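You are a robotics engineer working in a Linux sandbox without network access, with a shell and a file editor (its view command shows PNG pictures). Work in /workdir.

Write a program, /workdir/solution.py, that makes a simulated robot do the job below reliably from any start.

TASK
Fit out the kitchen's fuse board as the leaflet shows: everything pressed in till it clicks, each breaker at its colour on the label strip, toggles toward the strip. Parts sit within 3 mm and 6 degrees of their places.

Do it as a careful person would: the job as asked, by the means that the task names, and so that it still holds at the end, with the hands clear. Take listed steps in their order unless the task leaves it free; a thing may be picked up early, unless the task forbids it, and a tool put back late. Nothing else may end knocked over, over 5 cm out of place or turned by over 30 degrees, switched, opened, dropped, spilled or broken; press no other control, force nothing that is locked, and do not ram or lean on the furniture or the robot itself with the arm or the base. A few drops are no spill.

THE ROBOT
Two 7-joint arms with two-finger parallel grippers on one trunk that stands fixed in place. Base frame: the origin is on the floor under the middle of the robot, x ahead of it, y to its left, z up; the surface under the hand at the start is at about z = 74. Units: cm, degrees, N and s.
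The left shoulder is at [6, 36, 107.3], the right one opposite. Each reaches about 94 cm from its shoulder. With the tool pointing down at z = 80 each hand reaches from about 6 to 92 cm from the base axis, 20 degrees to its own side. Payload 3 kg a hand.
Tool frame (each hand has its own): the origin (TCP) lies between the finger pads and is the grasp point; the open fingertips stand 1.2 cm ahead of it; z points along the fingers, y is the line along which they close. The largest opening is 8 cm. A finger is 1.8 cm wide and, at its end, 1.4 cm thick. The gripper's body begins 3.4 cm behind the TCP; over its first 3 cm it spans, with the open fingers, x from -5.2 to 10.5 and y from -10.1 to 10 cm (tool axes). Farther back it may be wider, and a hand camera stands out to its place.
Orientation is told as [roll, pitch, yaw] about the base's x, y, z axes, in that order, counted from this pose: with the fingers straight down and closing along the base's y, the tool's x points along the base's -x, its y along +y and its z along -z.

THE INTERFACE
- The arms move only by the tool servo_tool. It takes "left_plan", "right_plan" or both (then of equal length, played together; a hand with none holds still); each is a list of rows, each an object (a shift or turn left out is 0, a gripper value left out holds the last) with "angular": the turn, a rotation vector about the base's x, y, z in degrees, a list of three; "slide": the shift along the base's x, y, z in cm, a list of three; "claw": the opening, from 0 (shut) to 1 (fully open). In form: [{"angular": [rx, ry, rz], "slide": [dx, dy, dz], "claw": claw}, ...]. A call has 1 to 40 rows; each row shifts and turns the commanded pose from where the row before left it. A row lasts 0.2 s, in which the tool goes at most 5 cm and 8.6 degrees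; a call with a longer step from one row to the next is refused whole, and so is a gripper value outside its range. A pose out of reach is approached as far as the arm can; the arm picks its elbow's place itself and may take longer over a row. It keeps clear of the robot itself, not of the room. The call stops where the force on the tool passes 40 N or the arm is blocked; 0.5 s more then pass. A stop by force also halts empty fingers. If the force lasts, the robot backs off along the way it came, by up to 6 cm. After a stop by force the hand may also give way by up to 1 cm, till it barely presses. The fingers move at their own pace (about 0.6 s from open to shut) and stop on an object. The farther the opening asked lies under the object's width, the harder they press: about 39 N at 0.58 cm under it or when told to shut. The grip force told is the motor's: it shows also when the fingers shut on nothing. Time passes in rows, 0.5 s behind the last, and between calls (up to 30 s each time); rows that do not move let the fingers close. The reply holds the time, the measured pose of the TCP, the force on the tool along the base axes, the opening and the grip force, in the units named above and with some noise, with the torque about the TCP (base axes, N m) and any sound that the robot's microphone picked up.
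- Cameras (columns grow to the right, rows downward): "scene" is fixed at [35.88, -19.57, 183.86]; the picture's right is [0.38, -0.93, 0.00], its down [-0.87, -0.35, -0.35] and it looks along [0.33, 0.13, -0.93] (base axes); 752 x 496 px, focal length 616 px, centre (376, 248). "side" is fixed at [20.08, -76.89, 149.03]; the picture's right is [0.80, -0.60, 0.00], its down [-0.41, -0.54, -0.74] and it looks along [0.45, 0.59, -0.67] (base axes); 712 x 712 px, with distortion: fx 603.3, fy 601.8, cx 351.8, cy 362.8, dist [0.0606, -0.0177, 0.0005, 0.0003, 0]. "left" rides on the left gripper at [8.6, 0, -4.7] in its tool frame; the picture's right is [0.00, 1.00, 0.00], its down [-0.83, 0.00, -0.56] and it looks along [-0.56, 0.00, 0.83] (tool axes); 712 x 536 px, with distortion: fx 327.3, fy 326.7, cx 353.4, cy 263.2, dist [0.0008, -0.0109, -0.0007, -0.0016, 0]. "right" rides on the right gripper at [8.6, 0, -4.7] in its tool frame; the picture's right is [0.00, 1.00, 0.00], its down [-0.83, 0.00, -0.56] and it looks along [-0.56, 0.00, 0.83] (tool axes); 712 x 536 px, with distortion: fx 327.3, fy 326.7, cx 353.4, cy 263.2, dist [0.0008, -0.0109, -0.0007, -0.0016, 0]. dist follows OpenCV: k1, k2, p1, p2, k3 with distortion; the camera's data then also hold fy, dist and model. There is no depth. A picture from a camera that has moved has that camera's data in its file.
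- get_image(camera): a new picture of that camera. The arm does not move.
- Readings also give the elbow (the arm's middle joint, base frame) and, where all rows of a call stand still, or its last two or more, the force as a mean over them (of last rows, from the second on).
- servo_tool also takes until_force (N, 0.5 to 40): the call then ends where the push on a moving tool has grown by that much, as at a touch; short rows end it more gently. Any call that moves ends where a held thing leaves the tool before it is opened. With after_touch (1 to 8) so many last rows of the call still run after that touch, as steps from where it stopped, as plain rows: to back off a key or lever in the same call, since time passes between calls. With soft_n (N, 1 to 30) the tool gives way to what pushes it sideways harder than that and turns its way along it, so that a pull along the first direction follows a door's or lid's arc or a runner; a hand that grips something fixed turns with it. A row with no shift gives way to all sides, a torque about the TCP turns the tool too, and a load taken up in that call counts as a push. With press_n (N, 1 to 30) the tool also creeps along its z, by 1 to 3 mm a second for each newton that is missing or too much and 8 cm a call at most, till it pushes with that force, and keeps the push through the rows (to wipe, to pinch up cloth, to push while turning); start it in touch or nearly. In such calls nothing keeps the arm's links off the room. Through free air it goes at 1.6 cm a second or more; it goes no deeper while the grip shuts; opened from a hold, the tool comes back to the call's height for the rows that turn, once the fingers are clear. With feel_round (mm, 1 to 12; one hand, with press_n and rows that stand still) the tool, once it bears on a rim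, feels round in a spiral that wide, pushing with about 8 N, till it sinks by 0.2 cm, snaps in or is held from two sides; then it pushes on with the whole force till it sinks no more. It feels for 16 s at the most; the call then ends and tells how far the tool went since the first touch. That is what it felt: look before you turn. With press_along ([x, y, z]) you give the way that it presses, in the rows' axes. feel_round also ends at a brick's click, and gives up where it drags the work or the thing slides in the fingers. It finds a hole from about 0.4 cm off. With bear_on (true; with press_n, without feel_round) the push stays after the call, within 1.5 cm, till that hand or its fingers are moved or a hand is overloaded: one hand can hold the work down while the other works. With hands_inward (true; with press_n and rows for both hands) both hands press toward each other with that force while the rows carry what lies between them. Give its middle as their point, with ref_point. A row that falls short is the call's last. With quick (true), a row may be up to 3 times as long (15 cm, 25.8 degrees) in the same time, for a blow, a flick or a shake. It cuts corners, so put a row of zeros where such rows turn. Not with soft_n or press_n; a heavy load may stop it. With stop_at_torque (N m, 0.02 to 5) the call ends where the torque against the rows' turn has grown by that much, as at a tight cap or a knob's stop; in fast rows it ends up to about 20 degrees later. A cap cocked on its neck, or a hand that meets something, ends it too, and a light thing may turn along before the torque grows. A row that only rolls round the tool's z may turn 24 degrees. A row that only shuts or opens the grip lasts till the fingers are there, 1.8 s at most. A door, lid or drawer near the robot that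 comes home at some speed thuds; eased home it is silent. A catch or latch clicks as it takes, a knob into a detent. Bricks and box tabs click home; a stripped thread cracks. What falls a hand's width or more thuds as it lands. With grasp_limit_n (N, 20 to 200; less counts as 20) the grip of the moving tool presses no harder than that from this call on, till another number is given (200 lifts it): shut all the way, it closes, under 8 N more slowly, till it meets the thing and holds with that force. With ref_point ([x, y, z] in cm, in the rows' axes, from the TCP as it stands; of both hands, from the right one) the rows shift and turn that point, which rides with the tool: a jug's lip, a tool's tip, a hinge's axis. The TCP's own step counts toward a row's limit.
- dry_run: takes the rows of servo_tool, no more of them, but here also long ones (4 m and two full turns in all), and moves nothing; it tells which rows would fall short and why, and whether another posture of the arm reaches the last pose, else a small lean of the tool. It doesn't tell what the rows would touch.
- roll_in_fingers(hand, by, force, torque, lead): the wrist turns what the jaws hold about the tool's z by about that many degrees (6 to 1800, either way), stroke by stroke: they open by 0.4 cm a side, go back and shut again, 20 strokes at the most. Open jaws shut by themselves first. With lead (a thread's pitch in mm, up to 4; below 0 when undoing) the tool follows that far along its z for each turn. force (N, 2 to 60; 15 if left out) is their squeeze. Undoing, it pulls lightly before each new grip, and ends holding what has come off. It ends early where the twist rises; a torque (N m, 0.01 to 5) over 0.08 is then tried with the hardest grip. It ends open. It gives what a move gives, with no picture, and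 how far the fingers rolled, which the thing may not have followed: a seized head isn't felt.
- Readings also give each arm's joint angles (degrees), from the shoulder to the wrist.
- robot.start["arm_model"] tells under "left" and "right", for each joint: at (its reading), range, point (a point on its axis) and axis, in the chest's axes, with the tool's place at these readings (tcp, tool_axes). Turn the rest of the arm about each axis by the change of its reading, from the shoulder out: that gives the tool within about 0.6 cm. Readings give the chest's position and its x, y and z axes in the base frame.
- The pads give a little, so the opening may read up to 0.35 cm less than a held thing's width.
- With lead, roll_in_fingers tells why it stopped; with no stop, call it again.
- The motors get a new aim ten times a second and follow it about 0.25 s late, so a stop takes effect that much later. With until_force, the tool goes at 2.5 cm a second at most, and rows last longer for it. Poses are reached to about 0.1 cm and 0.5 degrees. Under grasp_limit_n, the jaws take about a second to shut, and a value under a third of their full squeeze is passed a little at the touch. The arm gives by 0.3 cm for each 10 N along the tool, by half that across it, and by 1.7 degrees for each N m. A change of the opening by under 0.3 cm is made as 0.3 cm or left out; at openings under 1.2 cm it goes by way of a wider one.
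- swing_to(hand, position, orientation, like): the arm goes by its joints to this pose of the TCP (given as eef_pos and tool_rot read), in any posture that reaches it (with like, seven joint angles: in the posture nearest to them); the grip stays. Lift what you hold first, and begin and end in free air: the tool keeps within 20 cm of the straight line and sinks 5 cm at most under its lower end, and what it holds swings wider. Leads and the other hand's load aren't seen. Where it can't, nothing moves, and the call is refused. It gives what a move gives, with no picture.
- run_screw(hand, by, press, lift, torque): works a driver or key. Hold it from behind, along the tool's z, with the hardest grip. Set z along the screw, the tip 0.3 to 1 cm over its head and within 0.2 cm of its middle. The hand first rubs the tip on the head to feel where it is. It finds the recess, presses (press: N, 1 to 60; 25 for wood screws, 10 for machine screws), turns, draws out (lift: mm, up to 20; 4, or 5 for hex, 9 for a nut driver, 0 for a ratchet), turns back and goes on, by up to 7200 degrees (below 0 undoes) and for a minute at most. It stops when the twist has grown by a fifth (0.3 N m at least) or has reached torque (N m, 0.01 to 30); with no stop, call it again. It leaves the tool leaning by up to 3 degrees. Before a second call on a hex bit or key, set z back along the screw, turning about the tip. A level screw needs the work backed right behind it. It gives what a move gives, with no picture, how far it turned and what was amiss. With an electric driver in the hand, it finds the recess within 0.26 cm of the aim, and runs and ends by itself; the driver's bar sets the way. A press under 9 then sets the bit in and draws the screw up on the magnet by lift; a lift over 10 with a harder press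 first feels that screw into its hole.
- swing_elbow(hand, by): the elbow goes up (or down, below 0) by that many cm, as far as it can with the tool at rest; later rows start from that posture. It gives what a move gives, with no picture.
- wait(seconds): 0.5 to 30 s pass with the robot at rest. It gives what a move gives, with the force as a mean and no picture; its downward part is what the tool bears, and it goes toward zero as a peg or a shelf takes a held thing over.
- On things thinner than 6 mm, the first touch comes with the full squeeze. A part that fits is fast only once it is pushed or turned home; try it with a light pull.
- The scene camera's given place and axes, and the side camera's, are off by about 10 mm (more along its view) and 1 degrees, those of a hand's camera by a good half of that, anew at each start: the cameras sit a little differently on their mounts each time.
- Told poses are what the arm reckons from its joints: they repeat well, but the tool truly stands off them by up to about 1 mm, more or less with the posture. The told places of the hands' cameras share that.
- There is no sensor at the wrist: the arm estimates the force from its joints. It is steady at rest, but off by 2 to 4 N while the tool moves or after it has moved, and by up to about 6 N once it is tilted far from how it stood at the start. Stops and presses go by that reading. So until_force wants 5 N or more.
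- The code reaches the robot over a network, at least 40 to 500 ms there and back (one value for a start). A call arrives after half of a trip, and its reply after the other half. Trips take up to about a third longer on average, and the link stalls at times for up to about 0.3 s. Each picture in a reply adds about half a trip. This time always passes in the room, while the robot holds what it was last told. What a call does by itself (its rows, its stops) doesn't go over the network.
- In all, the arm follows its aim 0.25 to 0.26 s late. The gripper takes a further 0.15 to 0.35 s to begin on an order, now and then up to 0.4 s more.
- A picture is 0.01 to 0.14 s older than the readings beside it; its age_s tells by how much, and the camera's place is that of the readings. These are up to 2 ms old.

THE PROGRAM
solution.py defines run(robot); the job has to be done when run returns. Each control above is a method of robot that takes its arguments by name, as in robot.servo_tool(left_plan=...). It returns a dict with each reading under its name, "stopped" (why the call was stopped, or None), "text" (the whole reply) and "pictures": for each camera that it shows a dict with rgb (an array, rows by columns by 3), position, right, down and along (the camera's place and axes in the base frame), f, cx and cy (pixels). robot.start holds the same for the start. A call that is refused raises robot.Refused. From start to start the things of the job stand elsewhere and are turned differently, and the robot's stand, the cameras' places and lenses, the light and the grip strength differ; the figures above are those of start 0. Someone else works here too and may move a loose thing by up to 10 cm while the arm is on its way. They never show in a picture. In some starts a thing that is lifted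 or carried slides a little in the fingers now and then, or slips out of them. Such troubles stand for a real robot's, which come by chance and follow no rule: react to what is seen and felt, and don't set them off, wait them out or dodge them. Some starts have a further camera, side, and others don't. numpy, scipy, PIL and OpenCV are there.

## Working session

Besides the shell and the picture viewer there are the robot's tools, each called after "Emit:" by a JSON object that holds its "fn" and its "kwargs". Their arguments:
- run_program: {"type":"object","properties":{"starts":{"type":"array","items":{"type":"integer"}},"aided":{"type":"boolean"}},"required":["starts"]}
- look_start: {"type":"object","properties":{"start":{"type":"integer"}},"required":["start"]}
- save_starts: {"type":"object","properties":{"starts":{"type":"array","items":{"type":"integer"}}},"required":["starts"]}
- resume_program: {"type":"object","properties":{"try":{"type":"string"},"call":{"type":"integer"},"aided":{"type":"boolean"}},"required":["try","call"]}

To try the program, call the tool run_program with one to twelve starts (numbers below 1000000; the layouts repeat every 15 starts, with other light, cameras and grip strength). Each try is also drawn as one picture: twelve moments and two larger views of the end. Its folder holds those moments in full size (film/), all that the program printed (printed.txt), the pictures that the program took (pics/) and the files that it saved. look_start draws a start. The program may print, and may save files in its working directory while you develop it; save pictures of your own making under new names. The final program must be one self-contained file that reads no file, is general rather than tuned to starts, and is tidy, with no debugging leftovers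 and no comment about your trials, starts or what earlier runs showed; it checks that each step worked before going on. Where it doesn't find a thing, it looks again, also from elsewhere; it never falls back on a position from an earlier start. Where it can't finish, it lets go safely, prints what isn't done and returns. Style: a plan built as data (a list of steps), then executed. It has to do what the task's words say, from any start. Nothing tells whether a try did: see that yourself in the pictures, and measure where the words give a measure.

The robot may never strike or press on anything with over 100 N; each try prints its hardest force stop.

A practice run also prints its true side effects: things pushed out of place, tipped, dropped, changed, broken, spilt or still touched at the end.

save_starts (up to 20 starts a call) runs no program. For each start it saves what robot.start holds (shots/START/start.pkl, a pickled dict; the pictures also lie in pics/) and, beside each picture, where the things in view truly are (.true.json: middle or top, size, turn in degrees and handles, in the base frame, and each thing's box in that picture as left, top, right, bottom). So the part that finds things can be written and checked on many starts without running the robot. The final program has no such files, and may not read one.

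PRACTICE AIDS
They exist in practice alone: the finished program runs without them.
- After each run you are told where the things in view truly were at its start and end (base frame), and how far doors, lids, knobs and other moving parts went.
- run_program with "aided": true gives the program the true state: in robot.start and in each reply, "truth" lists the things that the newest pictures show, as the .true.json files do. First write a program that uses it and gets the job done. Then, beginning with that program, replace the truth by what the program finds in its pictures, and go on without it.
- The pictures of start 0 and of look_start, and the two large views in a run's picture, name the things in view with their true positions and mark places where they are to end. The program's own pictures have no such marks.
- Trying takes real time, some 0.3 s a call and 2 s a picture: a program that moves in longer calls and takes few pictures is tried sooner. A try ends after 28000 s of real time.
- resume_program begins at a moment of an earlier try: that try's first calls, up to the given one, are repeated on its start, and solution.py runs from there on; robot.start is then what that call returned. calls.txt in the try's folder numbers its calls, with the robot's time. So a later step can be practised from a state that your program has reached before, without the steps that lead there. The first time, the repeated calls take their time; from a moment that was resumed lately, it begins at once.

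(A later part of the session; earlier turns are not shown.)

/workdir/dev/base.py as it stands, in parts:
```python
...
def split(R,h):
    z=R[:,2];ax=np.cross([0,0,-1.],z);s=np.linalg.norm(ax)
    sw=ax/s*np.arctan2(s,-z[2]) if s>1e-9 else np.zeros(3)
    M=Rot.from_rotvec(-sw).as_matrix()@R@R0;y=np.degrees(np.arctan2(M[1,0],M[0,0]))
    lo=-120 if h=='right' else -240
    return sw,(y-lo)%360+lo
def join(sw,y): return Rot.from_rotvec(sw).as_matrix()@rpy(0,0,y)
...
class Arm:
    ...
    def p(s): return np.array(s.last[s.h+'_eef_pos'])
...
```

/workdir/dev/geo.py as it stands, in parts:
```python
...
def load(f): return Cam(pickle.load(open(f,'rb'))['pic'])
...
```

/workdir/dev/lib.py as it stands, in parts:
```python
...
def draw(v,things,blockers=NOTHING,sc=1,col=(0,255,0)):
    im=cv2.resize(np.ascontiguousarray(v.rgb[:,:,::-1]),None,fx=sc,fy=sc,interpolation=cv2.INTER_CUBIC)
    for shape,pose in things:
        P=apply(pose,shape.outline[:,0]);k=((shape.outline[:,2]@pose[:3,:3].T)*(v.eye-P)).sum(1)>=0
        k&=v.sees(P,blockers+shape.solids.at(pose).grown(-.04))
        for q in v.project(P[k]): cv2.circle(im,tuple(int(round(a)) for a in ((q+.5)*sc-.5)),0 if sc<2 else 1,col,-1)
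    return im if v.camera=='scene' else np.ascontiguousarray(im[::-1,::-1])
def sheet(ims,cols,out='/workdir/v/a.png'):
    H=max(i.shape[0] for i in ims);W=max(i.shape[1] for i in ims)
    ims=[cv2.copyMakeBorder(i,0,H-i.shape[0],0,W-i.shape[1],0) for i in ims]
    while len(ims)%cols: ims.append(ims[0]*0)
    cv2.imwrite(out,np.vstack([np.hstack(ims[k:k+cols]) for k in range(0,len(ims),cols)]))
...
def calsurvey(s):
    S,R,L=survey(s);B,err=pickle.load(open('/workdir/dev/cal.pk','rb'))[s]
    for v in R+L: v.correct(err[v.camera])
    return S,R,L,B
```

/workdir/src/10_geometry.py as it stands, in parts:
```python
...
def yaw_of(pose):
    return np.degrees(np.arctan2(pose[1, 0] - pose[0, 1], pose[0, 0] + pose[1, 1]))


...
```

```bash
cd /workdir; cat solution.py; cat dev/lib.py dev/t_find.py dev/t_cal.py
```

```text
import numpy as np, cv2, pickle, time
from scipy.spatial.transform import Rotation as Rot
R0=np.diag([-1.,1.,-1.])
def rpy(r,p,y): return Rot.from_euler('xyz',[r,p,y],degrees=True).as_matrix()@R0
def split(R,h):
    z=R[:,2];ax=np.cross([0,0,-1.],z);s=np.linalg.norm(ax)
    sw=ax/s*np.arctan2(s,-z[2]) if s>1e-9 else np.zeros(3)
    M=Rot.from_rotvec(-sw).as_matrix()@R@R0;y=np.degrees(np.arctan2(M[1,0],M[0,0]))
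    lo=-120 if h=='right' else -240
    return sw,(y-lo)%360+lo
def join(sw,y): return Rot.from_rotvec(sw).as_matrix()@rpy(0,0,y)
LOG=open("log.txt","w")
STD=('t:','left_','right_','chest','left j','right j')
class Arm:
    def __init__(s,robot,h):
        s.r=robot;s.h=h;s.last=robot.start
    @property
    def p(s): return np.array(s.last[s.h+'_eef_pos'])
    @property
    def R(s): return rpy(*s.last[s.h+'_tool_rot'])
    def rows(s,rows,tag='',**kw):
        s.last=o=s.r.servo_tool(**{s.h+'_plan':rows},**kw)
        print(tag,s.h[0],o[s.h+'_eef_pos'],o[s.h+'_tool_rot'],'F',o[s.h+'_ft_force'],'op',o[s.h+'_opening'],o[s.h+'_finger_force'],'t',o['t'],[l for l in o['text'].split('\n') if not l.startswith(STD)],file=LOG,flush=True)
        return o
    def go(s,p,R=None,claw=None,step=4.0,hold=1,**kw):
        p=np.array(p,float);Ra=s.R;R=Ra if R is None else R
        d=p-s.p;(s0,y0),(s1,y1)=split(Ra,s.h),split(R,s.h)
        n=int(max(1,np.ceil(np.linalg.norm(d)/step),np.ceil(np.hypot(y1-y0,np.degrees(np.linalg.norm(s1-s0)))/7.5)))
        Rs=[join(s0+(s1-s0)*i/n,y0+(y1-y0)*i/n) for i in range(n+1)]
        rows=[{'slide':(d/n).tolist(),'angular':Rot.from_matrix(Rs[i+1]@Rs[i].T).as_rotvec(degrees=True).tolist()} for i in range(n)]+[{} for i in range(hold)]
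        if claw is not None: rows[0]['claw']=claw
        return s.rows(rows,'go %s'%np.round(p,2),**kw)
    def claw(s,c,**kw): return s.rows([{'claw':c},{},{}],'claw',**kw)
    def pic(s,name,cam=None):
        cam=cam or s.h
        o=s.r.get_image(camera=cam)
        p=o['pictures'][cam]
        pickle.dump({'pic':p,'o':s.last},open(name+'.pkl','wb'))
        return p
    def probe(s,n,dz=0.1,fmax=34):
        for i in range(n):
            o=s.rows([{'slide':[0,0,-dz]},{},{}],' probe%d'%i)
            if o['stopped'] or abs(o[s.h+'_ft_force'][2])>fmax: break

SH={'left':np.array([6,36,107.3]),'right':np.array([6,-36,107.3])}
def wrist(h,p,R):
    w=p-20.7*R[:,2]-SH[h];z=R[:,2]
    r=w-z*(w@z);r/=np.linalg.norm(r)
    return np.linalg.norm(w-8.8*r)
def view(h,t,psi,H=28,tilt=0):
    R=rpy(0,0,psi)@Rot.from_euler('y',tilt,degrees=True).as_matrix()
    a=np.radians(26);d=R@np.array([-np.sin(a),0,np.cos(a)])
    c=np.array([t[0],t[1],75.])-d*H/-d[2]
    p=c-R@np.array([8.6,0,-4.7])
    while wrist(h,p,R)>70:
        e=(p-SH[h])*[1,1,0];p=p-e/np.linalg.norm(e)*.5
    return p,R
def run(robot):
    L,R=Arm(robot,'left'),Arm(robot,'right')
    park={'left':[40,60,103],'right':[40,-65,103]}
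    for a in (L,R): a.go(park[a.h],rpy(0,0,0),claw=1)
    T={}
    def pic(a,n,cam=None):
        o=robot.get_image(camera=cam or a.h)
        pickle.dump({'pic':o['pictures'][cam or a.h],'o':{k:v for k,v in a.last.items() if k!='truth'}},open(n+'.pkl','wb'))
        T[n]=o.get('truth')
    pic(R,'s0','scene')
    red=[t for t in T['s0'] if t['name'].startswith('red')][0]
    B=np.array([75,-7. if abs(robot.start['right_eef_pos'][0]-65.28)<.3 else -17.])
    for a,s in ((R,-1),(L,1)):
        for i,(t,psi,H,tilt) in enumerate([(B+[0,s*33],-s*90,32,0),(B+[0,s*33],0,32,0),(B+[0,s*33],s*90,32,0),(B+[0,s*4],s*70,26,0),(B,0,26,0),(B,-s*90,26,0),(B,-s*170,26,20)]):
            p,Rr=view(a.h,t,psi,H,tilt);a.go(p,Rr,hold=2);pic(a,a.h[0]+str(i))
        a.go(park[a.h],rpy(0,0,0))
    pickle.dump(T,open('truth.pk','wb'))
import glob,pickle,time,json,sys,os
for f in sorted(glob.glob('/workdir/src/[1-8]*.py')): exec(compile(open(f).read(),f,'exec'))
def toolpose(o,h):
    T=frame(o[h+'_eef_pos']);T[:3,:3]=Rotation.from_euler('xyz',o[h+'_tool_rot'],degrees=True).as_matrix()@np.diag([-1.,1,-1]);return T
def lv(f,cam):
    d=pickle.load(open(f,'rb'))
    own=NOTHING if cam=='scene' else hand_solids(d['o'][cam+'_opening'])[:6].grown(0.2).at(toolpose(d['o'],cam))
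    v=View(cam,d['pic'],own);v.o=d['o'];v.name=os.path.basename(f)[:-4];return v
def rundir(s): return sorted(glob.glob('/workdir/runs/01[012]_start%d'%s))[-1]
def survey(s):
    r=rundir(s)
    return lv(r+'/s0.pkl','scene'),[lv(r+'/r%d.pkl'%i,'right') for i in range(7)],[lv(r+'/l%d.pkl'%i,'left') for i in range(7)]
def draw(v,things,blockers=NOTHING,sc=1,col=(0,255,0)):
    im=cv2.resize(np.ascontiguousarray(v.rgb[:,:,::-1]),None,fx=sc,fy=sc,interpolation=cv2.INTER_CUBIC)
    for shape,pose in things:
        P=apply(pose,shape.outline[:,0]);k=((shape.outline[:,2]@pose[:3,:3].T)*(v.eye-P)).sum(1)>=0
        k&=v.sees(P,blockers+shape.solids.at(pose).grown(-.04))
        for q in v.project(P[k]): cv2.circle(im,tuple(int(round(a)) for a in ((q+.5)*sc-.5)),0 if sc<2 else 1,col,-1)
    return im if v.camera=='scene' else np.ascontiguousarray(im[::-1,::-1])
def sheet(ims,cols,out='/workdir/v/a.png'):
    H=max(i.shape[0] for i in ims);W=max(i.shape[1] for i in ims)
    ims=[cv2.copyMakeBorder(i,0,H-i.shape[0],0,W-i.shape[1],0) for i in ims]
    while len(ims)%cols: ims.append(ims[0]*0)
    cv2.imwrite(out,np.vstack([np.hstack(ims[k:k+cols]) for k in range(0,len(ims),cols)]))
np.set_printoptions(precision=3,suppress=True,linewidth=200)
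NAMES={'cable grommet':'grommet','green earth bar':'green bar','blue neutral bar':'blue bar','red main switch':'red module','black trip switch':'black module','white blank':'white module'}
def kind_of(n): return NAMES.get(n) or (n.split()[0]+' module' if n.endswith('breaker') else None)
def truth(s):
    T=json.load(open('/workdir/shots/%d/pics/000_scene.true.json'%(s%15)))['things']
    A=[t for v in pickle.load(open(rundir(s)+'/truth.pk','rb')).values() if v for t in v]+T
    out=[]
    for t in A:
        k=kind_of(t['name'])
        if k and not any(np.hypot(*(p[:2,3]-t['centre'][:2]))<.5 for _,p in out): out.append((k,flat(*t['centre'][:2],t['yaw']+90)))
    return out
def calsurvey(s):
    S,R,L=survey(s);B,err=pickle.load(open('/workdir/dev/cal.pk','rb'))[s]
    for v in R+L: v.correct(err[v.camera])
    return S,R,L,B
exec(open('/workdir/dev/lib.py').read())
KIT=['red module']+['purple module']*3+['blue module']+['orange module']*2+['green module']*2+['black module']*2+['white module']*2+['green bar']+['blue bar']*2+['grommet']*3
rng=np.random.default_rng(0);ims=[];out={};st={};gh={}
for s in map(int,sys.argv[1:]):
    S,R,L,B=calsurvey(s);t=time.time()
    pal={'right':learn_palette(R,B),'left':learn_palette(L,B)}
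    E=[Evidence(v,pal[v.camera]) for v in R+L]
    for e in E: e.explain(BOARD.solids.at(B),BOARD.materials)
    leaf=find_leaflet(E,B,rng)
    for e in E: e.explain(leaf.grown(.5))
    table=find_table(E,B);t1=time.time();parts=[];T=truth(s);o=[]
    for k in KIT:
        p=find_part(k,E,table,BOARD.solids.at(B)+solids_of(parts).grown(.15),rng,True)
        if p.quality>.1:
            parts.append(p)
            for e in E: e.explain(p.solids,p.shape.materials)
            st.setdefault(k,[]).append((p.agree,p.share,abs(p.lead),p.quality))
    for k,P in T:
        d,a=min([(np.linalg.norm(P[:3,3]-p.pose[:3,3]),(yaw_of(p.pose)-yaw_of(P)+180)%360-180) for p in parts if p.kind==k]+[(99,0)])
        if k=='grommet': a=0
        if 'bar' in k or 'white' in k: a=(a+90)%180-90
        if d>.3 or abs(a)>2: o.append('%s BAD %.2f %.1f at %s'%(k,d,a,P[:2,3]))
    for k in SHAPES:
        p=find_part(k,E,table,NOTHING,rng,True)
        if p.quality>0: gh.setdefault(k,[]).append((round(p.quality,2),round(p.agree,2),round(p.share,2),s,*p.centre[:2].round()))
    print(s,'t %.1f %.1f'%(t1-t,time.time()-t1),len(parts),o)
    out[s]=([(p.kind,p.pose) for p in parts],vars(leaf),table)
for k,v in st.items(): print(k,'min',np.min(v,0),'med',np.median(v,0),'ghost',np.array(sorted(gh.get(k,[]))[-2:]).tolist())
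if len(out)>10: pickle.dump(out,open('found.pk','wb'))
exec(open('/workdir/dev/lib.py').read())
out={}
for s in range(30,44):
    t=time.time();S,R,L=survey(s)
    b=match_board(S);sg=[];ok=''
    for V in (R,L):
      for i in (4,0,1,2,3,5,6):
        v=V[i];p=sight_board(v,b,2.4 if sg else 4.8);ok+='x' if p is None else '.'
        if p is not None: sg.append((v,p));b=flat(*p[:2,3],yaw_of(p))
    B,err=calibrate(sg)
    Br,er=calibrate([x for x in sg if x[0].camera=='right'])
    res=[]
    for v,p in sg:
        M=v.told@frame(err[v.camera][:3],err[v.camera][3:])@np.linalg.inv(v.told)@p
        res.append(np.r_[M[:3,3]-B[:3,3],turn_between(B,M)])
    res=np.array(res)
    p=sight_board(S,B,4.8)
    print(s,ok,B[:2,3],round(yaw_of(B),2),'R',Br[:2,3],round(yaw_of(Br),2),'rms',np.sqrt((res**2).mean(0)).round(2),'t %.1f'%(time.time()-t),None if p is None else np.r_[p[:3,3]-B[:3,3],turn_between(B,p)].round(1))
    out[s]=(B,err)
pickle.dump(out,open('/workdir/dev/cal.pk','wb'))
```

View /workdir/start0/pics/000_scene.png

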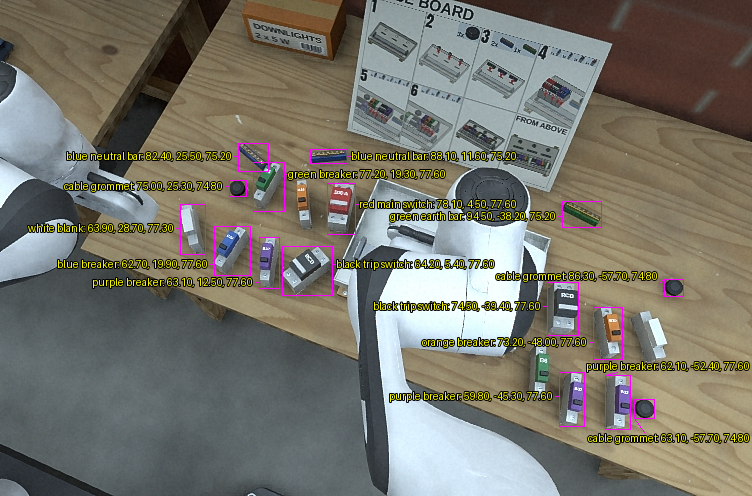

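```bash
cd /workdir; ls runs/011_start31 runs/011_start31/pics runs/009_start17 runs/009_start17/pics | head -120; cat > /tmp/x.py <<'E'
exec(open('/workdir/dev/lib.py').read())
S,R,L,B=calsurvey(33)
sheet([draw(v,[(BOARD,B)]) for v in (R[1],R[3],R[4],R[5],R[6],L[1])],3)
F=pickle.load(open('/workdir/dev/found.pk','rb'))
for s,(parts,leaf,table) in F.items():
    print(s,' '.join('%s(%.0f,%.0f,%.0f)'%(k.split()[0][:3]+k[-3],*p[:2,3],yaw_of(p)) for k,p in parts))
E
python3 /tmp/x.py
```

```text
runs/009_start17:
calls.txt
film
film.png
log.txt
pics
printed.txt
solution.py

runs/009_start17/pics:
000_left.json
000_left.png
000_right.json
000_right.png
000_scene.json
000_scene.png
000_side.json
000_side.png
247_scene.json
247_scene.png
375_scene.json
375_scene.png
380_scene.json
380_scene.png
385_scene.json
385_scene.png
390_scene.json
390_scene.png
395_scene.json
395_scene.png

runs/011_start31:
calls.txt
film
film.png
l0.pkl
l1.pkl
l2.pkl
l3.pkl
l4.pkl
l5.pkl
l6.pkl
log.txt
pics
printed.txt
r0.pkl
r1.pkl
r2.pkl
r3.pkl
r4.pkl
r5.pkl
r6.pkl
s0.pkl
solution.py
truth.pk

runs/011_start31/pics:
000_left.json
000_left.png
000_right.json
000_right.png
000_scene.json
000_scene.png
000_side.json
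000_side.png
004_scene.json
004_scene.png
006_right.json
006_right.png
009_right.json
009_right.png
011_right.json
011_right.png
014_right.json
014_right.png
016_right.json
016_right.png
019_right.json
019_right.png
021_right.json
021_right.png
025_left.json
025_left.png
028_left.json
028_left.png
030_left.json
030_left.png
033_left.json
033_left.png
035_left.json
035_left.png
038_left.json
038_left.png
040_left.json
040_left.png
30 redu(78,5,-168) puru(62,-52,12) puru(63,13,17) puru(60,-45,9) bluu(63,20,-6) orau(76,11,28) orau(73,-48,25) greu(77,19,-2) greu(62,-39,15) blau(74,-39,15) blau(64,5,-29) whiu(64,29,37) whiu(75,-55,-147) greb(94,-38,171) blub(88,12,-153) blub(82,25,160) grom(75,25,44) grom(63,-58,173) grom(86,-58,62)
31 redu(71,2,180) puru(64,-45,5) puru(65,-53,2) puru(63,13,-0) bluu(64,18,23) orau(75,-47,5) orau(85,2,-3) greu(74,18,-26) greu(69,-36,-3) blau(77,-42,-16) blau(64,8,5) whiu(76,-54,30) whiu(70,32,-170) greb(89,-43,-163) blub(84,18,-152) blub(79,9,-8) grom(72,-65,-35) grom(90,-57,91) grom(82,25,88)
32 redu(74,5,-176) puru(64,-49,-1) puru(60,-53,0) puru(63,12,9) bluu(60,18,-0) orau(74,14,36) orau(71,-45,-5) greu(79,21,-1) greu(60,-38,-1) blau(73,-38,4) blau(61,6,13) whiu(77,-57,-175) whiu(64,25,178) greb(91,-40,156) blub(94,22,-143) blub(82,14,176) grom(60,-58,50) grom(80,28,97) grom(84,-41,169)
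33 redu(79,4,169) puru(62,16,2) puru(60,-53,-18) puru(63,-46,4) bluu(63,21,7) orau(76,13,-15) orau(75,-35,1) greu(65,-40,11) greu(79,19,20) blau(75,-42,-12) blau(61,6,15) whiu(77,-51,-157) whiu(66,28,-30) greb(85,-41,12) blub(89,13,-8) blub(88,22,-161) grom(79,27,122) grom(80,-57,-140) grom(72,-59,-86)
34 redu(74,7,5) puru(59,-46,13) puru(59,-53,-5) puru(63,13,-4) bluu(60,18,4) orau(76,16,-2) orau(76,-48,-22) greu(71,21,4) greu(59,-31,28) blau(76,-38,8) blau(64,7,-24) whiu(73,-53,180) whiu(60,27,14) greb(88,-40,-162) blub(85,23,25) blub(82,9,14) grom(73,-62,86) grom(92,-57,-168) grom(77,28,125)
35 redu(77,5,7) puru(65,12,-17) puru(63,-53,16) puru(62,-48,10) bluu(61,17,4) orau(79,14,9) orau(74,-45,-3) greu(72,21,1) greu(60,-43,7) blau(73,-39,-20) blau(63,4,25) whiu(78,-54,9) whiu(74,31,-27) greb(89,-33,-167) blub(91,11,-160) blub(84,21,-159) grom(74,25,145) grom(93,-48,-124) grom(65,-58,-100)
36 redu(79,3,172) puru(64,-46,-4) puru(64,-55,-0) puru(59,15,-7) bluu(59,20,1) orau(74,-47,-16) orau(61,1,5) greu(77,19,8) greu(66,-41,-12) blau(79,-40,20) blau(60,6,-2) whiu(78,-56,20) whiu(65,26,-8) greb(87,-42,-9) blub(91,18,169) blub(78,12,155) grom(93,-47,-178) grom(60,-63,130) grom(86,26,-155)
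37 redu(76,7,-160) puru(59,-48,-6) puru(64,-54,-3) puru(59,12,-4) bluu(65,20,24) orau(76,14,-3) orau(71,-47,9) greu(79,21,-4) greu(67,-37,14) blau(77,-41,2) blau(60,6,-12) whiu(75,-55,175) whiu(63,27,7) greb(86,-47,21) blub(87,9,-150) blub(87,25,-6) grom(82,30,-45) grom(89,-57,-135) grom(65,-64,-46)
38 redu(75,3,-175) puru(63,-50,1) puru(62,16,-8) puru(72,-60,27) bluu(64,20,-4) orau(76,13,3) orau(77,-49,18) greu(61,-40,-36) greu(70,8,-8) blau(60,2,-10) blau(74,-42,-11) whiu(73,-53,177) whiu(65,27,20) greb(86,-47,17) blub(83,24,155) blub(82,7,-168) grom(60,-59,35) grom(73,30,-69) grom(94,-43,-63)
39 redu(73,5,158) puru(59,12,5) puru(62,-54,20) puru(61,-46,-1) bluu(63,19,-27) orau(78,12,-6) orau(62,-35,-26) greu(73,18,16) greu(66,-41,8) blau(62,2,-0) blau(78,-42,-11) whiu(73,-52,21) whiu(63,29,27) greb(93,-44,178) blub(93,21,16) blub(86,6,26) grom(70,12,-45) grom(82,-55,-96) grom(68,-60,27)
40 redu(76,2,-0) puru(61,12,-18) puru(63,-49,-20) puru(63,-55,1) bluu(64,18,7) orau(82,-50,-1) orau(79,11,-15) greu(75,17,-8) greu(61,-42,24) blau(73,-41,10) blau(59,6,1) whiu(76,-58,-163) whiu(63,24,-8) greb(84,-38,153) blub(86,23,-22) blub(72,10,176) grom(74,-47,-50) grom(75,30,-55) grom(67,-66,161)
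41 redu(79,6,-165) puru(60,15,10) puru(62,-48,19) puru(63,-54,-11) bluu(59,21,7) orau(72,13,-4) orau(75,-48,1) greu(74,21,6) greu(61,-37,0) blau(76,-40,-2) blau(62,4,-3) whiu(75,-57,-153) whiu(65,30,-5) greb(83,-43,2) blub(84,22,-19) blub(86,6,173) grom(77,26,69) grom(87,-46,-135) grom(68,-64,112)
42 redu(73,8,172) puru(61,-46,6) puru(59,-54,-15) puru(63,15,-15) bluu(63,20,1) orau(72,-48,-4) orau(79,14,0) greu(76,19,-6) greu(61,-37,8) blau(76,-41,26) blau(62,4,37) whiu(76,-55,12) whiu(65,30,172) greb(87,-39,-8) blub(84,7,17) blub(90,17,-9) grom(84,19,72) grom(65,-61,-148) grom(86,-58,60)
43 redu(74,15,-164) puru(71,-48,10) puru(62,23,-1) puru(60,-39,-5) bluu(64,28,9) orau(78,21,-2) orau(77,-36,2) greu(77,28,7) greu(61,-35,-6) blau(76,-30,0) blau(64,17,-1) whiu(74,-40,9) whiu(61,35,18) greb(86,-32,-19) blub(91,30,-5) blub(90,16,-14) grom(91,-47,-10) grom(71,-56,90) grom(85,33,-146)
```

View /workdir/v/a.png

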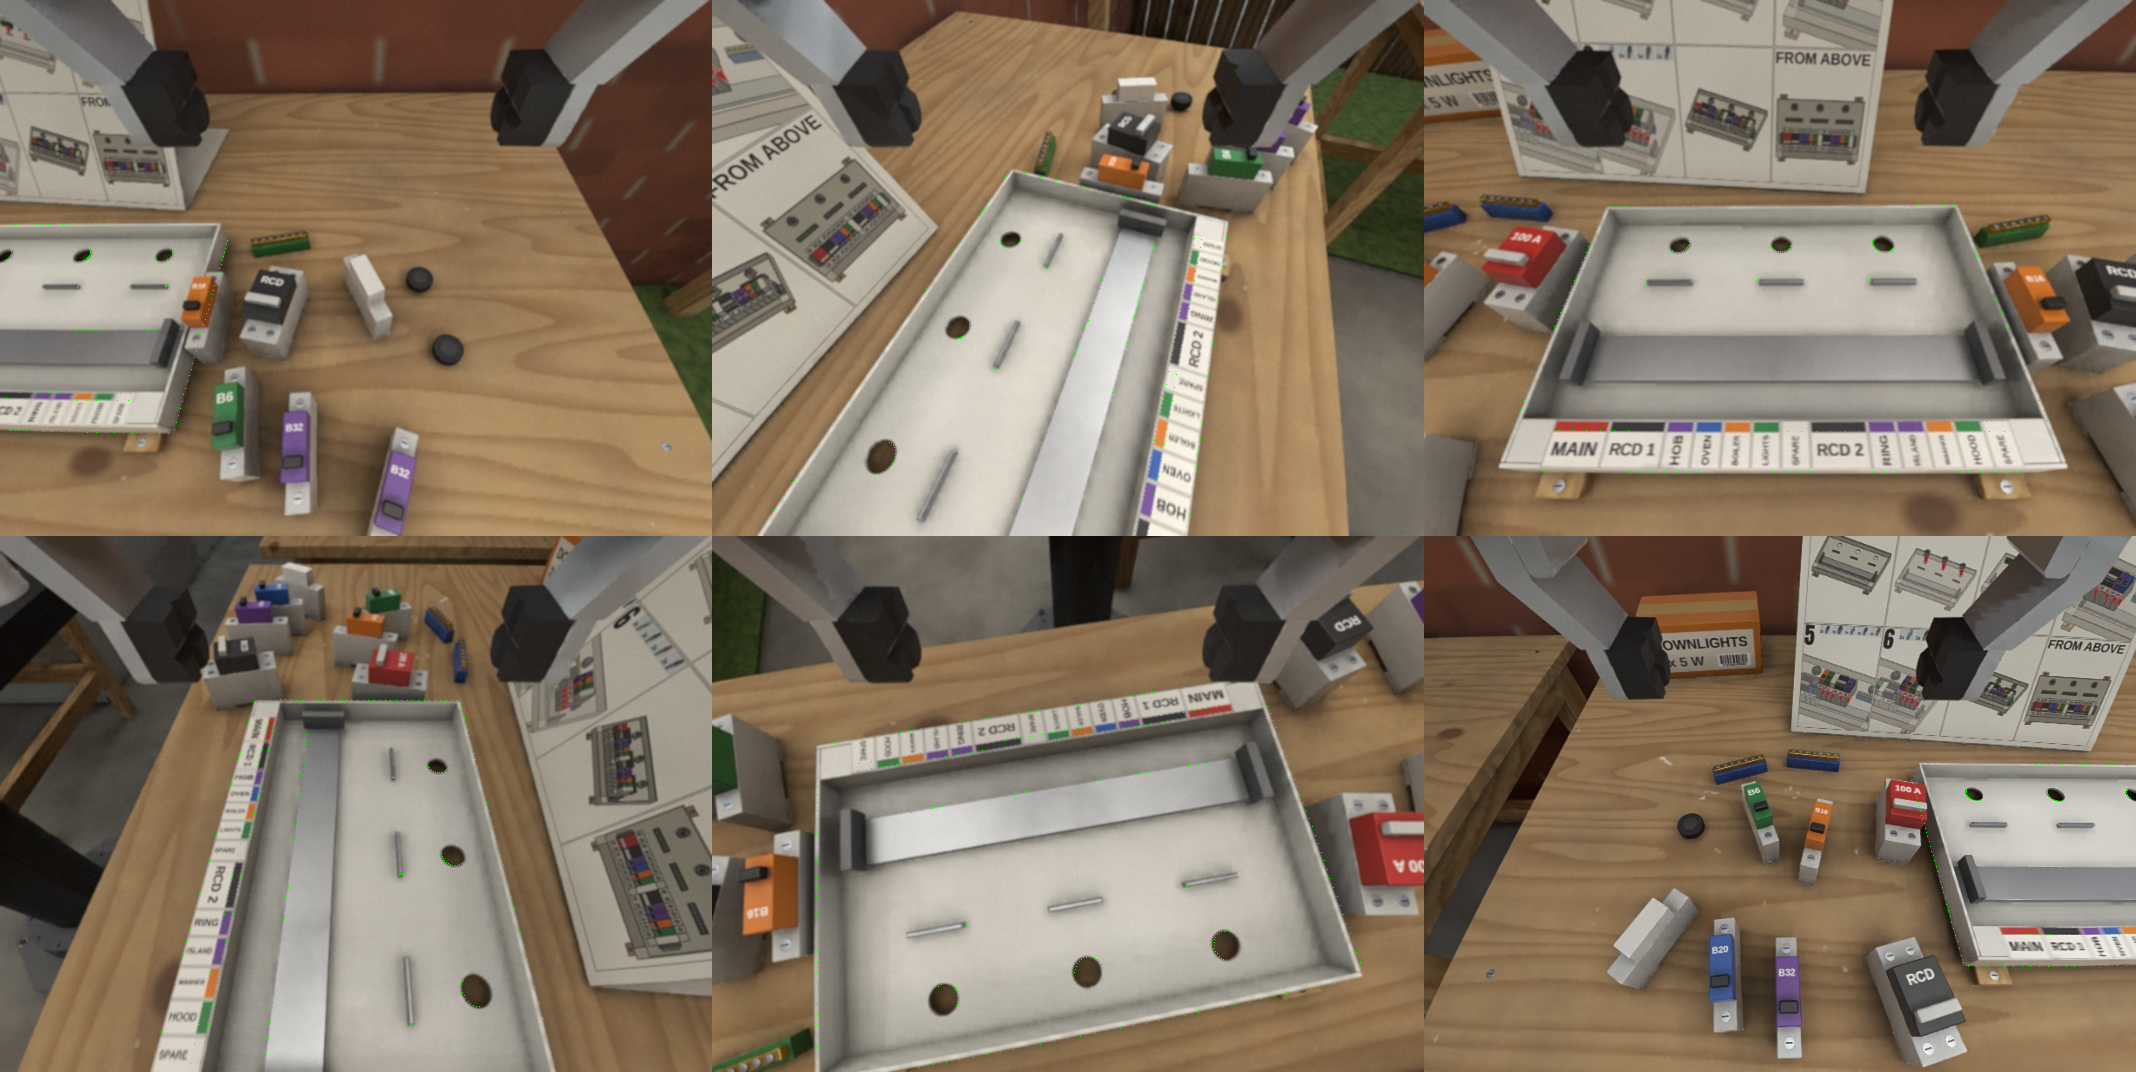

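```bash
cd /workdir; sed -n '/^def run/,$p' runs/007_start1/solution.py | head -70; cut -c1-230 runs/007_start1/log.txt 2>/dev/null | head -70 || true; ls runs/007_start1
```

```text
def run(robot):
    L=Arm(robot,'left');A=Arm(robot,'right')
    X,Y=75.0,-17.0
    def fetch(A,x,y,z,R,op,name):
        A.go([x-8,y,90],R,claw=op);A.pic(name+'0')
        A.go([x,y,z+3],R);A.pic(name+'1')
        A.go([x,y,z],R,step=1,until_force=8)
        A.claw(0);A.pic(name+'2')
        A.go([x,y,z+5],R);A.go([x-8,y,90],R)
    def put(x,y,z,R,op,name,**kw):
        A.go([x-3,y,90],R);A.go([x,y,z+2.5],R);A.pic(name+'3a');A.go([x,y,z],R,step=1,until_force=6);A.go([x,y,z],R,until_force=6);A.pic(name+'3')
        A.rows([{'slide':[0,0,-.2]}]*8,'touch',until_force=5)
        A.rows([{}]*10,'press',press_n=30,press_along=[0,0,-1],**kw);A.pic(name+'4')
        A.claw(op);A.go(A.p+[0,0,4]);A.go([x-3,y,90],R);A.pic(name+'5')
    A.go([70,-43,92],tilted(180,15))
    fetch(A,88.7,-43,75.7,tilted(197,18),1,'b')
    A.go([55,-12,102],rpy(0,0,180));L.go([55,4,102],rpy(0,-56,-90));L.pic('b6')
    A.go([55,-12,102],tilted(90,18));L.go([55,-2,99]);L.pic('b7');L.go([55,4,100])
    A.go([55,-12,104],rpy(0,-50,90));L.go([55,-2,100]);L.pic('b8');L.go([55,4,100]);A.go([55,-14,104],rpy(0,0,90))
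    L.go([50,30,104],rpy(0,0,0))
    put(X+3.6,Y+10,78.2,tilted(180,18),1,'b',soft_n=3)
    A.go([55,-45,100],rpy(0,0,0))
    L.go([68,-5,98],rpy(0,0,-30));L.pic('d0')
    L.go([72,-5,94],rpy(0,0,-90));L.pic('d1')
    L.go([66,-10,96],rpy(0,20,0));L.pic('d2')
    L.go([70,-8,94],rpy(0,0,-140));L.pic('d3')
    fetch(L,79.3,8.6,76.0,rpy(0,0,-8),1,'e')
    L.go([59,-12,90],rpy(0,0,0));L.go([59,-12,77],rpy(0,0,0));L.rows([{'slide':[0,0,-.2]}]*8,'touch',until_force=5);L.claw(1);L.go([59,-12,90]);L.go([50,30,104],rpy(0,0,0))
    A.go([62,-12,92],rpy(0,0,90))
    fetch(A,59,-12,76.0,rpy(0,0,90),.45,'f')
    put(X+3.6-.1,Y+.2,78.5,rpy(0,0,90),.4,'f',soft_n=3)
b0.pkl
b1.pkl
b2.pkl
b3.pkl
b3a.pkl
b4.pkl
b5.pkl
b6.pkl
b7.pkl
b8.pkl
calls.txt
d0.pkl
d1.pkl
d2.pkl
d3.pkl
e0.pkl
e1.pkl
e2.pkl
f0.pkl
f1.pkl
f2.pkl
f3.pkl
f3a.pkl
f4.pkl
f5.pkl
film
film.png
pics
printed.txt
solution.py
```

```bash
cd /workdir; python3 - <<'E'
import pickle
d=pickle.load(open('shots/0/start.pkl','rb'))
print(d.keys())
import pprint;pprint.pprint(d['arm_model']['right'],width=200,compact=True)
d=pickle.load(open('runs/011_start31/r3.pkl','rb'));print(d['o']['text']);print({k:v for k,v in d['pic'].items() if k!='rgb'})
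E
grep -h -i "left the tool" -r runs/00[89]*/log.txt | cut -c1-420 | head -3; grep -h "would fall" -r runs/*/printed.txt | cut -c1-400 | sort -u | head -12
```

```text
dict_keys(['stopped', 'text', 't', 'left_eef_pos', 'left_tool_rot', 'left_ft_force', 'left_ft_torque', 'left_opening', 'left_finger_force', 'left_joint angles', 'left_elbow', 'right_eef_pos', 'right_tool_rot', 'right_ft_force', 'right_ft_torque', 'right_opening', 'right_finger_force', 'right_joint angles', 'right_elbow', 'chest position', 'chest axes', 'pictures', 'arm_model'])
{'at': [10.61, 10.05, 4.5, 112.97, -0.96, 56.99, 15.58],
 'axis': [[0.0, 0.0, 1.0], [-0.1841, 0.9829, 0.0], [0.1715, 0.0321, 0.9847], [-0.2594, 0.9657, 0.0137], [0.8081, 0.2248, -0.5445], [-0.2683, 0.9634, -0.0004], [0.0005, -0.0003, -1.0]],
 'point': [[6.0, -36.0, 0.0], [6.0, -36.0, 0.0], [11.42, -34.98, 31.12], [19.26, -32.86, 29.68], [54.65, -23.15, 15.69], [54.65, -23.15, 15.69], [63.14, -20.79, 4.99]],
 'range': [[-164.0, 164.0], [-99.0, 99.0], [-164.0, 164.0], [6.0, 174.0], [-164.0, 164.0], [-33.0, 179.0], [-209.0, 119.0]],
 'slides': [False, False, False, False, False, False, False],
 'tcp': [63.14, -20.8, -5.01],
 'tool_axes': [[-1.0, 0.0003, -0.0005], [0.0003, 1.0, -0.0003], [0.0005, -0.0003, -1.0]]}
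t: 21.2
left_eef_pos: [39.96, 60.04, 103.0]
left_tool_rot: [0.0, 0.0, 0.0]
left_ft_force: [-1.1, -0.1, -1.2]
left_mean force: [-0.99, -0.45, -1.17]
left_ft_torque: [0.07, -0.05, -0.06]
left_opening: 8.0
left_finger_force: 0.1
left_joint angles: [-12.2, -21.5, -22.6, 146.1, -10.0, 54.2, -27.5]
left_elbow: [0.91, 38.1, 139.51]
right_eef_pos: [73.59, -17.19, 96.29]
right_tool_rot: [-0.1, -0.2, -70.3]
right_ft_force: [-0.8, -0.5, -2.5]
right_mean force: [-1.07, -0.5, -2.33]
right_ft_torque: [0.03, -0.05, 0.14]
right_opening: 8.0
right_finger_force: 0.2
right_joint angles: [35.5, 35.5, -25.1, 87.1, 16.1, 61.1, 77.0]
right_elbow: [27.91, -24.7, 128.71]
right joints allow a turn about the tool's z of: [50.0, -310.0]
chest position: [-0.01, 0.01, 107.3]
chest axes: [[1.0, 0.0001, 0.0], [-0.0001, 1.0, 0.0], [0.0, 0.0, 1.0]]
{'position': array([ 70.74,  -9.11, 101.04]), 'right': array([ 0.9415,  0.3368, -0.0023]), 'down': array([ 0.279 , -0.7761,  0.5655]), 'along': array([ 0.1886, -0.5332, -0.8247]), 'f': 327.3, 'cx': 353.4, 'cy': 263.2, 'fy': 326.7, 'dist': array([ 0.0008, -0.0109, -0.0007, -0.0016,  0.    ]), 'model': 'radial', 'age_s': 0.118}
go [ 70. -68.  86.] r [70.04, -67.93, 86.01] [-0.2, 0.1, 59.7] F [-1.1, 0.8, -0.1] op 0.0 35.1 t 532.1 ['heard: thud', 'stopped in row 23 (right hand): the held thing left the tool; the commanded pose is now the measured one']
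go [ 70.  -67.4  86. ] r [69.95, -30.45, 85.99] [0.0, -0.1, 60.0] F [0.3, 0.0, 1.3] op 0.0 37.1 t 893.3 ['stopped in row 3 (right hand): the held thing left the tool; the commanded pose is now the measured one']
go [ 62.49 -45.74  90.3 ] r [62.48, -45.7, 83.88] [-0.4, 0.1, 94.3] F [-0.7, 0.3, -1.5] op 1.53 0.1 t 164.3 ['stopped in row 6 (right hand): the held thing left the tool; the commanded pose is now the measured one']
{'stopped': None, 'text': 'right hand would fall short: row 1, 2 (row 1: the arm is stretched; short by 11.8 cm and 0.0 degrees; no clear posture reaches the last pose from here)', 'right hand would fall short': 'row 1, 2 (row 1: the arm is stretched; short by 11.8 cm and 0.0 degrees; no clear posture reaches the last pose from here)', 'truth': [{'name': 'cable grommet', 'centre': [78.5, 26.9, 74.
{'stopped': None, 'text': 'right hand would fall short: row 1, 2 (row 1: the arm is stretched; short by 6.4 cm and 0.0 degrees; no clear posture reaches the last pose from here)', 'right hand would fall short': 'row 1, 2 (row 1: the arm is stretched; short by 6.4 cm and 0.0 degrees; no clear posture reaches the last pose from here)', 'truth': [{'name': 'cable grommet', 'centre': [80.3, 27.6, 74.8]
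```

```bash
cd /workdir; cut -c1-260 runs/007_start1/printed.txt | sed -n '8,60p'; grep -E "touch|press|unload" runs/006_start1/printed.txt | cut -c1-330 | head -20; sed -n '/^def run/,$p' runs/006_start1/solution.py | head -40
```

```text
go [ 55. -12. 102.] r [54.97, -11.93, 102.01] [-0.1, -0.1, -179.9] F [-0.5, -1.8, -2.2] op 6.93 45.4 t 21.3 []
go [ 55.   4. 102.] l [54.96, 4.04, 102.03] [0.0, -56.0, -90.1] F [1.7, 2.7, -1.7] op 8.01 0.0 t 25.3 []
go [ 55. -12. 102.] r [55.04, -12.07, 102.05] [0.1, 18.2, 90.2] F [-0.3, -2.2, -1.8] op 6.93 45.4 t 29.4 []
go [55. -2. 99.] l [55.0, -1.99, 99.0] [0.0, -56.0, -90.0] F [1.8, 2.9, -1.1] op 8.01 0.0 t 30.8 []
go [ 55.   4. 100.] l [54.98, 4.01, 99.95] [0.0, -56.0, -90.0] F [1.4, 3.0, -0.6] op 8.01 0.0 t 32.6 []
go [ 55. -12. 104.] r [55.02, -11.96, 103.99] [0.4, -50.0, 89.6] F [3.0, -1.4, -1.4] op 6.93 44.8 t 35.6 []
go [ 55.  -2. 100.] l [55.03, -2.09, 99.99] [-0.1, -56.0, -90.0] F [1.8, 3.2, -0.6] op 8.01 0.0 t 37.0 []
go [ 55.   4. 100.] l [55.01, 4.04, 100.03] [0.0, -56.0, -90.0] F [1.5, 3.5, -0.7] op 8.01 0.0 t 38.9 []
go [ 55. -14. 104.] r [54.98, -13.94, 103.98] [0.1, 0.0, 90.0] F [0.5, -0.8, -1.3] op 6.93 45.0 t 41.2 []
go [ 50.  30. 104.] l [50.08, 30.02, 103.97] [-0.3, -0.1, 0.0] F [0.4, 1.1, -0.4] op 8.01 0.0 t 45.2 []
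go [75.6 -7.  90. ] r [75.72, -7.06, 89.99] [0.0, 18.1, -180.0] F [0.9, 0.5, 0.5] op 6.93 45.2 t 48.9 []
go [78.6 -7.  80.7] r [78.54, -6.99, 80.59] [0.0, 18.1, 180.0] F [-0.2, 0.7, 0.6] op 6.93 45.1 t 50.6 []
go [78.6 -7.  78.2] r [78.62, -6.99, 78.29] [-0.1, 17.6, 179.9] F [0.6, 0.7, -0.8] op 6.93 45.2 t 52.9 []
go [78.6 -7.  78.2] r [78.57, -7.05, 78.19] [0.0, 18.1, 179.9] F [-0.2, 0.3, -0.7] op 6.93 45.1 t 54.1 []
touch r [78.68, -7.02, 77.39] [0.0, 18.1, 179.9] F [1.0, -0.1, 0.8] op 6.93 44.4 t 56.5 ["stopped in row 6 (right hand): the force on the tool changed by as much as was asked; the commanded pose now lies on the row's line, as far along as the tool got"]
press r [78.66, -7.06, 77.26] [-0.1, 18.4, 180.0] F [1.8, -0.2, 27.5] op 6.93 45.4 t 59.3 ['heard: snap']
claw r [78.74, -7.06, 77.18] [-0.1, 18.4, 180.0] F [0.3, 0.0, 1.2] op 8.01 0.1 t 62.0 []
go [78.74 -7.06 81.18] r [78.24, -7.25, 79.33] [0.3, 17.4, -179.9] F [1.2, 1.2, -0.9] op 8.01 0.1 t 63.2 []
go [75.6 -7.  90. ] r [75.63, -7.05, 89.95] [0.3, 18.1, -179.9] F [0.4, 1.1, 0.4] op 8.01 0.2 t 64.7 []
go [ 55. -45. 100.] r [54.8, -45.02, 100.0] [0.2, 0.0, -0.1] F [1.4, -0.9, -2.3] op 8.01 0.0 t 71.2 []
go [68. -5. 98.] l [67.89, -5.02, 97.87] [0.8, 0.0, -30.2] F [0.3, 0.1, -1.4] op 8.01 0.1 t 74.3 []
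go [72. -5. 94.] l [71.95, -5.0, 94.08] [-0.3, 0.1, -89.8] F [-1.4, -0.4, -0.4] op 8.01 0.1 t 77.3 []
go [ 66. -10.  96.] l [67.94, -8.12, 95.38] [-6.9, 11.1, -31.6] F [-1.5, -0.4, 0.0] op 8.01 0.0 t 80.3 ['left hand out of reach, approached as far as the arm can: row 9 (row 9: the arm is stretched; short by 0.3 cm and 4.0 degrees)']
go [70. -8. 94.] l [70.07, -7.97, 93.97] [0.0, 0.1, -140.2] F [-0.2, 0.7, -0.1] op 8.01 0.1 t 84.7 []
go [71.3  8.6 90. ] l [71.27, 8.63, 90.07] [0.0, 0.0, -7.8] F [1.1, -0.6, -0.2] op 8.01 0.0 t 89.8 []
go [79.3  8.6 79. ] l [79.31, 8.55, 78.97] [0.0, 0.0, -8.0] F [0.4, 0.3, -0.8] op 8.01 0.1 t 92.0 []
go [79.3  8.6 76. ] l [79.33, 8.62, 76.0] [0.0, 0.0, -8.0] F [-1.0, 0.6, 1.4] op 8.01 0.0 t 94.6 []
claw l [79.33, 8.62, 76.02] [0.0, 0.0, -8.4] F [-1.0, 1.1, 1.1] op 6.93 45.0 t 96.3 []
go [79.3  8.6 81. ] l [79.32, 8.63, 80.96] [0.0, 0.1, -7.9] F [0.1, 1.5, -1.4] op 6.93 45.0 t 98.1 []
go [71.3  8.6 90. ] l [71.25, 8.56, 90.01] [0.0, 0.0, -7.8] F [-1.3, -0.7, -0.7] op 6.93 45.4 t 99.9 []
go [ 59. -12.  90.] l [59.05, -12.02, 89.99] [0.1, -0.1, -0.1] F [-0.3, 0.3, -0.3] op 6.93 44.7 t 102.2 []
go [ 59. -12.  77.] l [59.05, -12.04, 77.04] [0.1, -0.2, -0.1] F [0.3, 1.7, -0.7] op 6.93 45.6 t 104.0 []
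touch l [59.05, -12.07, 75.96] [-0.1, -0.2, -0.1] F [-0.2, 1.2, 0.1] op 6.93 45.1 t 106.4 ["stopped in row 8 (left hand): the force on the tool changed by as much as was asked; the commanded pose now lies on the row's line, as far along as the tool got"]
claw l [59.05, -12.07, 75.96] [-0.1, -0.1, -0.1] F [0.0, 1.0, -0.3] op 8.01 0.0 t 108.0 []
go [ 59. -12.  90.] l [58.97, -11.91, 90.04] [-0.1, -0.1, -0.1] F [-1.3, 1.4, -0.6] op 8.01 0.1 t 109.9 []
go [ 50.  30. 104.] l [50.0, 30.0, 103.94] [0.0, 0.0, -0.1] F [0.0, 1.1, 0.1] op 8.01 0.0 t 113.3 []
go [ 62. -12.  92.] r [62.05, -12.0, 91.94] [-0.2, -0.1, 90.1] F [0.5, -1.2, -2.0] op 8.01 0.1 t 116.9 []
go [ 51. -12.  90.] r [50.99, -12.07, 89.98] [0.2, 0.1, 90.0] F [1.1, 0.4, -3.5] op 3.57 0.1 t 118.5 []
go [ 59. -12.  79.] r [58.89, -11.95, 78.94] [0.1, 0.2, 90.0] F [-1.4, -2.7, -2.8] op 3.57 0.0 t 120.7 []
go [ 59. -12.  76.] r [59.07, -11.97, 76.0] [0.0, -0.3, 89.9] F [0.2, 0.3, -1.6] op 3.57 0.1 t 123.5 []
claw r [59.06, -11.97, 76.01] [0.0, -0.3, 89.9] F [0.0, 0.2, -1.3] op 1.29 44.3 t 125.5 []
go [ 59. -12.  81.] r [59.04, -12.06, 81.05] [-0.1, 0.2, 89.9] F [-0.1, 0.7, -0.9] op 1.29 45.4 t 127.3 []
go [ 51. -12.  90.] r [51.0, -11.93, 89.96] [0.0, 0.1, 90.0] F [-0.1, 0.0, -2.5] op 1.29 44.8 t 129.1 []
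go [ 75.5 -16.8  90. ] r [75.49, -16.88, 90.06] [-0.1, 0.1, 90.1] F [-0.2, -0.2, -0.6] op 1.29 45.1 t 131.5 []
go [ 78.5 -16.8  81. ] r [78.53, -16.72, 80.94] [0.1, 0.1, 90.1] F [-0.2, -0.3, -2.0] op 1.29 45.0 t 133.1 []
go [ 78.5 -16.8  78.5] r [78.48, -16.84, 78.56] [-0.1, -0.4, 90.0] F [-1.5, -0.5, -2.2] op 1.29 45.1 t 135.5 []
go [ 78.5 -16.8  78.5] r [78.48, -16.81, 78.56] [0.0, 0.1, 90.0] F [-1.5, -0.3, -2.4] op 1.29 45.0 t 136.7 []
touch r [78.46, -16.81, 78.19] [0.0, 0.1, 90.0] F [-1.9, 0.6, -1.3] op 1.29 45.0 t 138.7 ["stopped in row 4 (right hand): the force on the tool changed by as much as was asked; the commanded pose now lies on the row's line, as far along as the tool got"]
press r [78.6, -16.62, 77.87] [-0.3, 3.3, 89.7] F [-4.9, -0.5, 29.2] op 1.32 44.9 t 141.5 []
claw r [78.6, -16.61, 77.89] [-0.3, 3.2, 89.7] F [-0.9, -0.9, -1.5] op 3.21 0.0 t 144.7 []
go [ 78.6  -16.61  81.89] r [78.18, -16.81, 79.84] [0.4, 3.6, 89.8] F [-1.3, -1.2, -2.7] op 3.21 0.0 t 145.9 []
go [ 75.5 -16.8  90. ] r [75.47, -16.83, 90.01] [-0.1, -0.2, 89.8] F [-0.6, -0.9, -3.8] op 3.21 0.0 t 147.5 []
touch r [76.2, -7.7, 86.98] [1.8, -13.8, 173.4] F [-0.9, -2.8, -1.1] op 0.0 32.3 t 54.7 []
press r [76.27, -7.71, 80.95] [1.7, -13.7, 173.4] F [-0.4, -2.7, -2.6] op 0.0 32.0 t 57.6 []
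touch r [71.48, -8.34, 82.16] [0.0, 0.0, 90.0] F [-1.2, 0.0, -1.6] op 4.47 45.2 t 84.8 ["stopped in row 6 (right hand): the force on the tool changed by as much as was asked; the commanded pose now lies on the row's line, as far along as the tool got"]
press r [71.51, -8.1, 82.01] [-0.1, -0.1, 89.9] F [-12.7, -3.0, 28.0] op 4.47 45.1 t 87.6 ['heard: snap']
touch r [71.65, -11.01, 82.45] [0.1, 0.0, 89.9] F [-1.2, -1.4, -1.4] op 4.44 44.5 t 116.3 ["stopped in row 5 (right hand): the force on the tool changed by as much as was asked; the commanded pose now lies on the row's line, as far along as the tool got"]
press r [71.52, -10.75, 82.08] [-0.2, -0.1, 90.0] F [-4.1, -0.3, 29.3] op 4.44 45.4 t 119.0 ['heard: snap']
touch r [71.49, -19.18, 82.03] [-0.2, 0.2, 89.7] F [-0.8, -1.6, -1.5] op 4.44 44.9 t 146.2 ["stopped in row 7 (right hand): the force on the tool changed by as much as was asked; the commanded pose now lies on the row's line, as far along as the tool got"]
press r [71.55, -19.17, 82.01] [-0.4, 0.2, 89.7] F [-13.1, -5.9, 29.0] op 4.44 44.7 t 148.9 []
def run(robot):
    L=Arm(robot,'left');A=Arm(robot,'right')
    X,Y=74.95,-17.06
    def fetch(x,y,z,R,op,name):
        A.go([x-2,y,90],R,claw=op);A.pic(name+'0')
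        A.go([x,y,z+3],R);A.pic(name+'1')
        A.go([x,y,z],R,step=1,until_force=8)
        A.claw(0);A.pic(name+'2')
        A.go([x-2,y,90],R)
    def put(x,y,z,R,op,name,**kw):
        A.go([x,y,90],R);A.go([x,y,z+4.5],R);A.pic(name+'3a');A.go([x,y,z],R,step=1,until_force=6);A.go([x,y,z],R,until_force=6);A.pic(name+'3')
        A.rows([{'slide':[0,0,-.2]}]*8,'touch',until_force=5)
        A.rows([{}]*10,'press',press_n=30,press_along=[0,0,-1],**kw);A.pic(name+'4')
        A.claw(op);A.go([x,y,90],R);A.pic(name+'5')
    A.go([84,-43,86],rpy(0,0,0));A.pic('bar_a')
    A.go([85,-43,86],rpy(0,0,90));A.pic('bar_b')
    R=tilted(197,-15);print(R)
    fetch(88.7,-43,75.7,R,1,'b')
    A.go([55,-12,102],rpy(0,0,180));L.go([55,4,102],rpy(0,-56,-90));L.pic('b6')
    A.go([55,-12,102],tilted(90,-15));L.go([55,-2,99]);L.pic('b7');L.go([55,4,100])
    A.go([55,-12,104],rpy(0,-50,90));L.go([55,-2,100]);L.pic('b8');L.go([55,4,100]);A.go([55,-14,104],rpy(0,0,90))
    L.go([50,30,104],rpy(0,0,0))
    put(X+3.6,Y+10,78.2,tilted(180,-15),1,'b')
    fetch(76.9,-41.7,80.3,rpy(0,0,73),.85,'k')
    put(X-3.5,Y+14.4-3.6-1.8-.2,82.9,rpy(0,0,90),.75,'k')
    fetch(64.6,-53.3,80.3,rpy(0,0,92),.85,'m')
    put(X-3.5+.2,Y+14.4-7.2-.9-.25,82.9,rpy(0,0,90),.75,'m',soft_n=3)
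    fetch(63.9,-44.8,80.3,rpy(0,0,95),.85,'n')
    put(X-3.5,Y+14.4-7.2-.9-5*1.8+.6,82.9,rpy(0,0,90),.75,'n')
```

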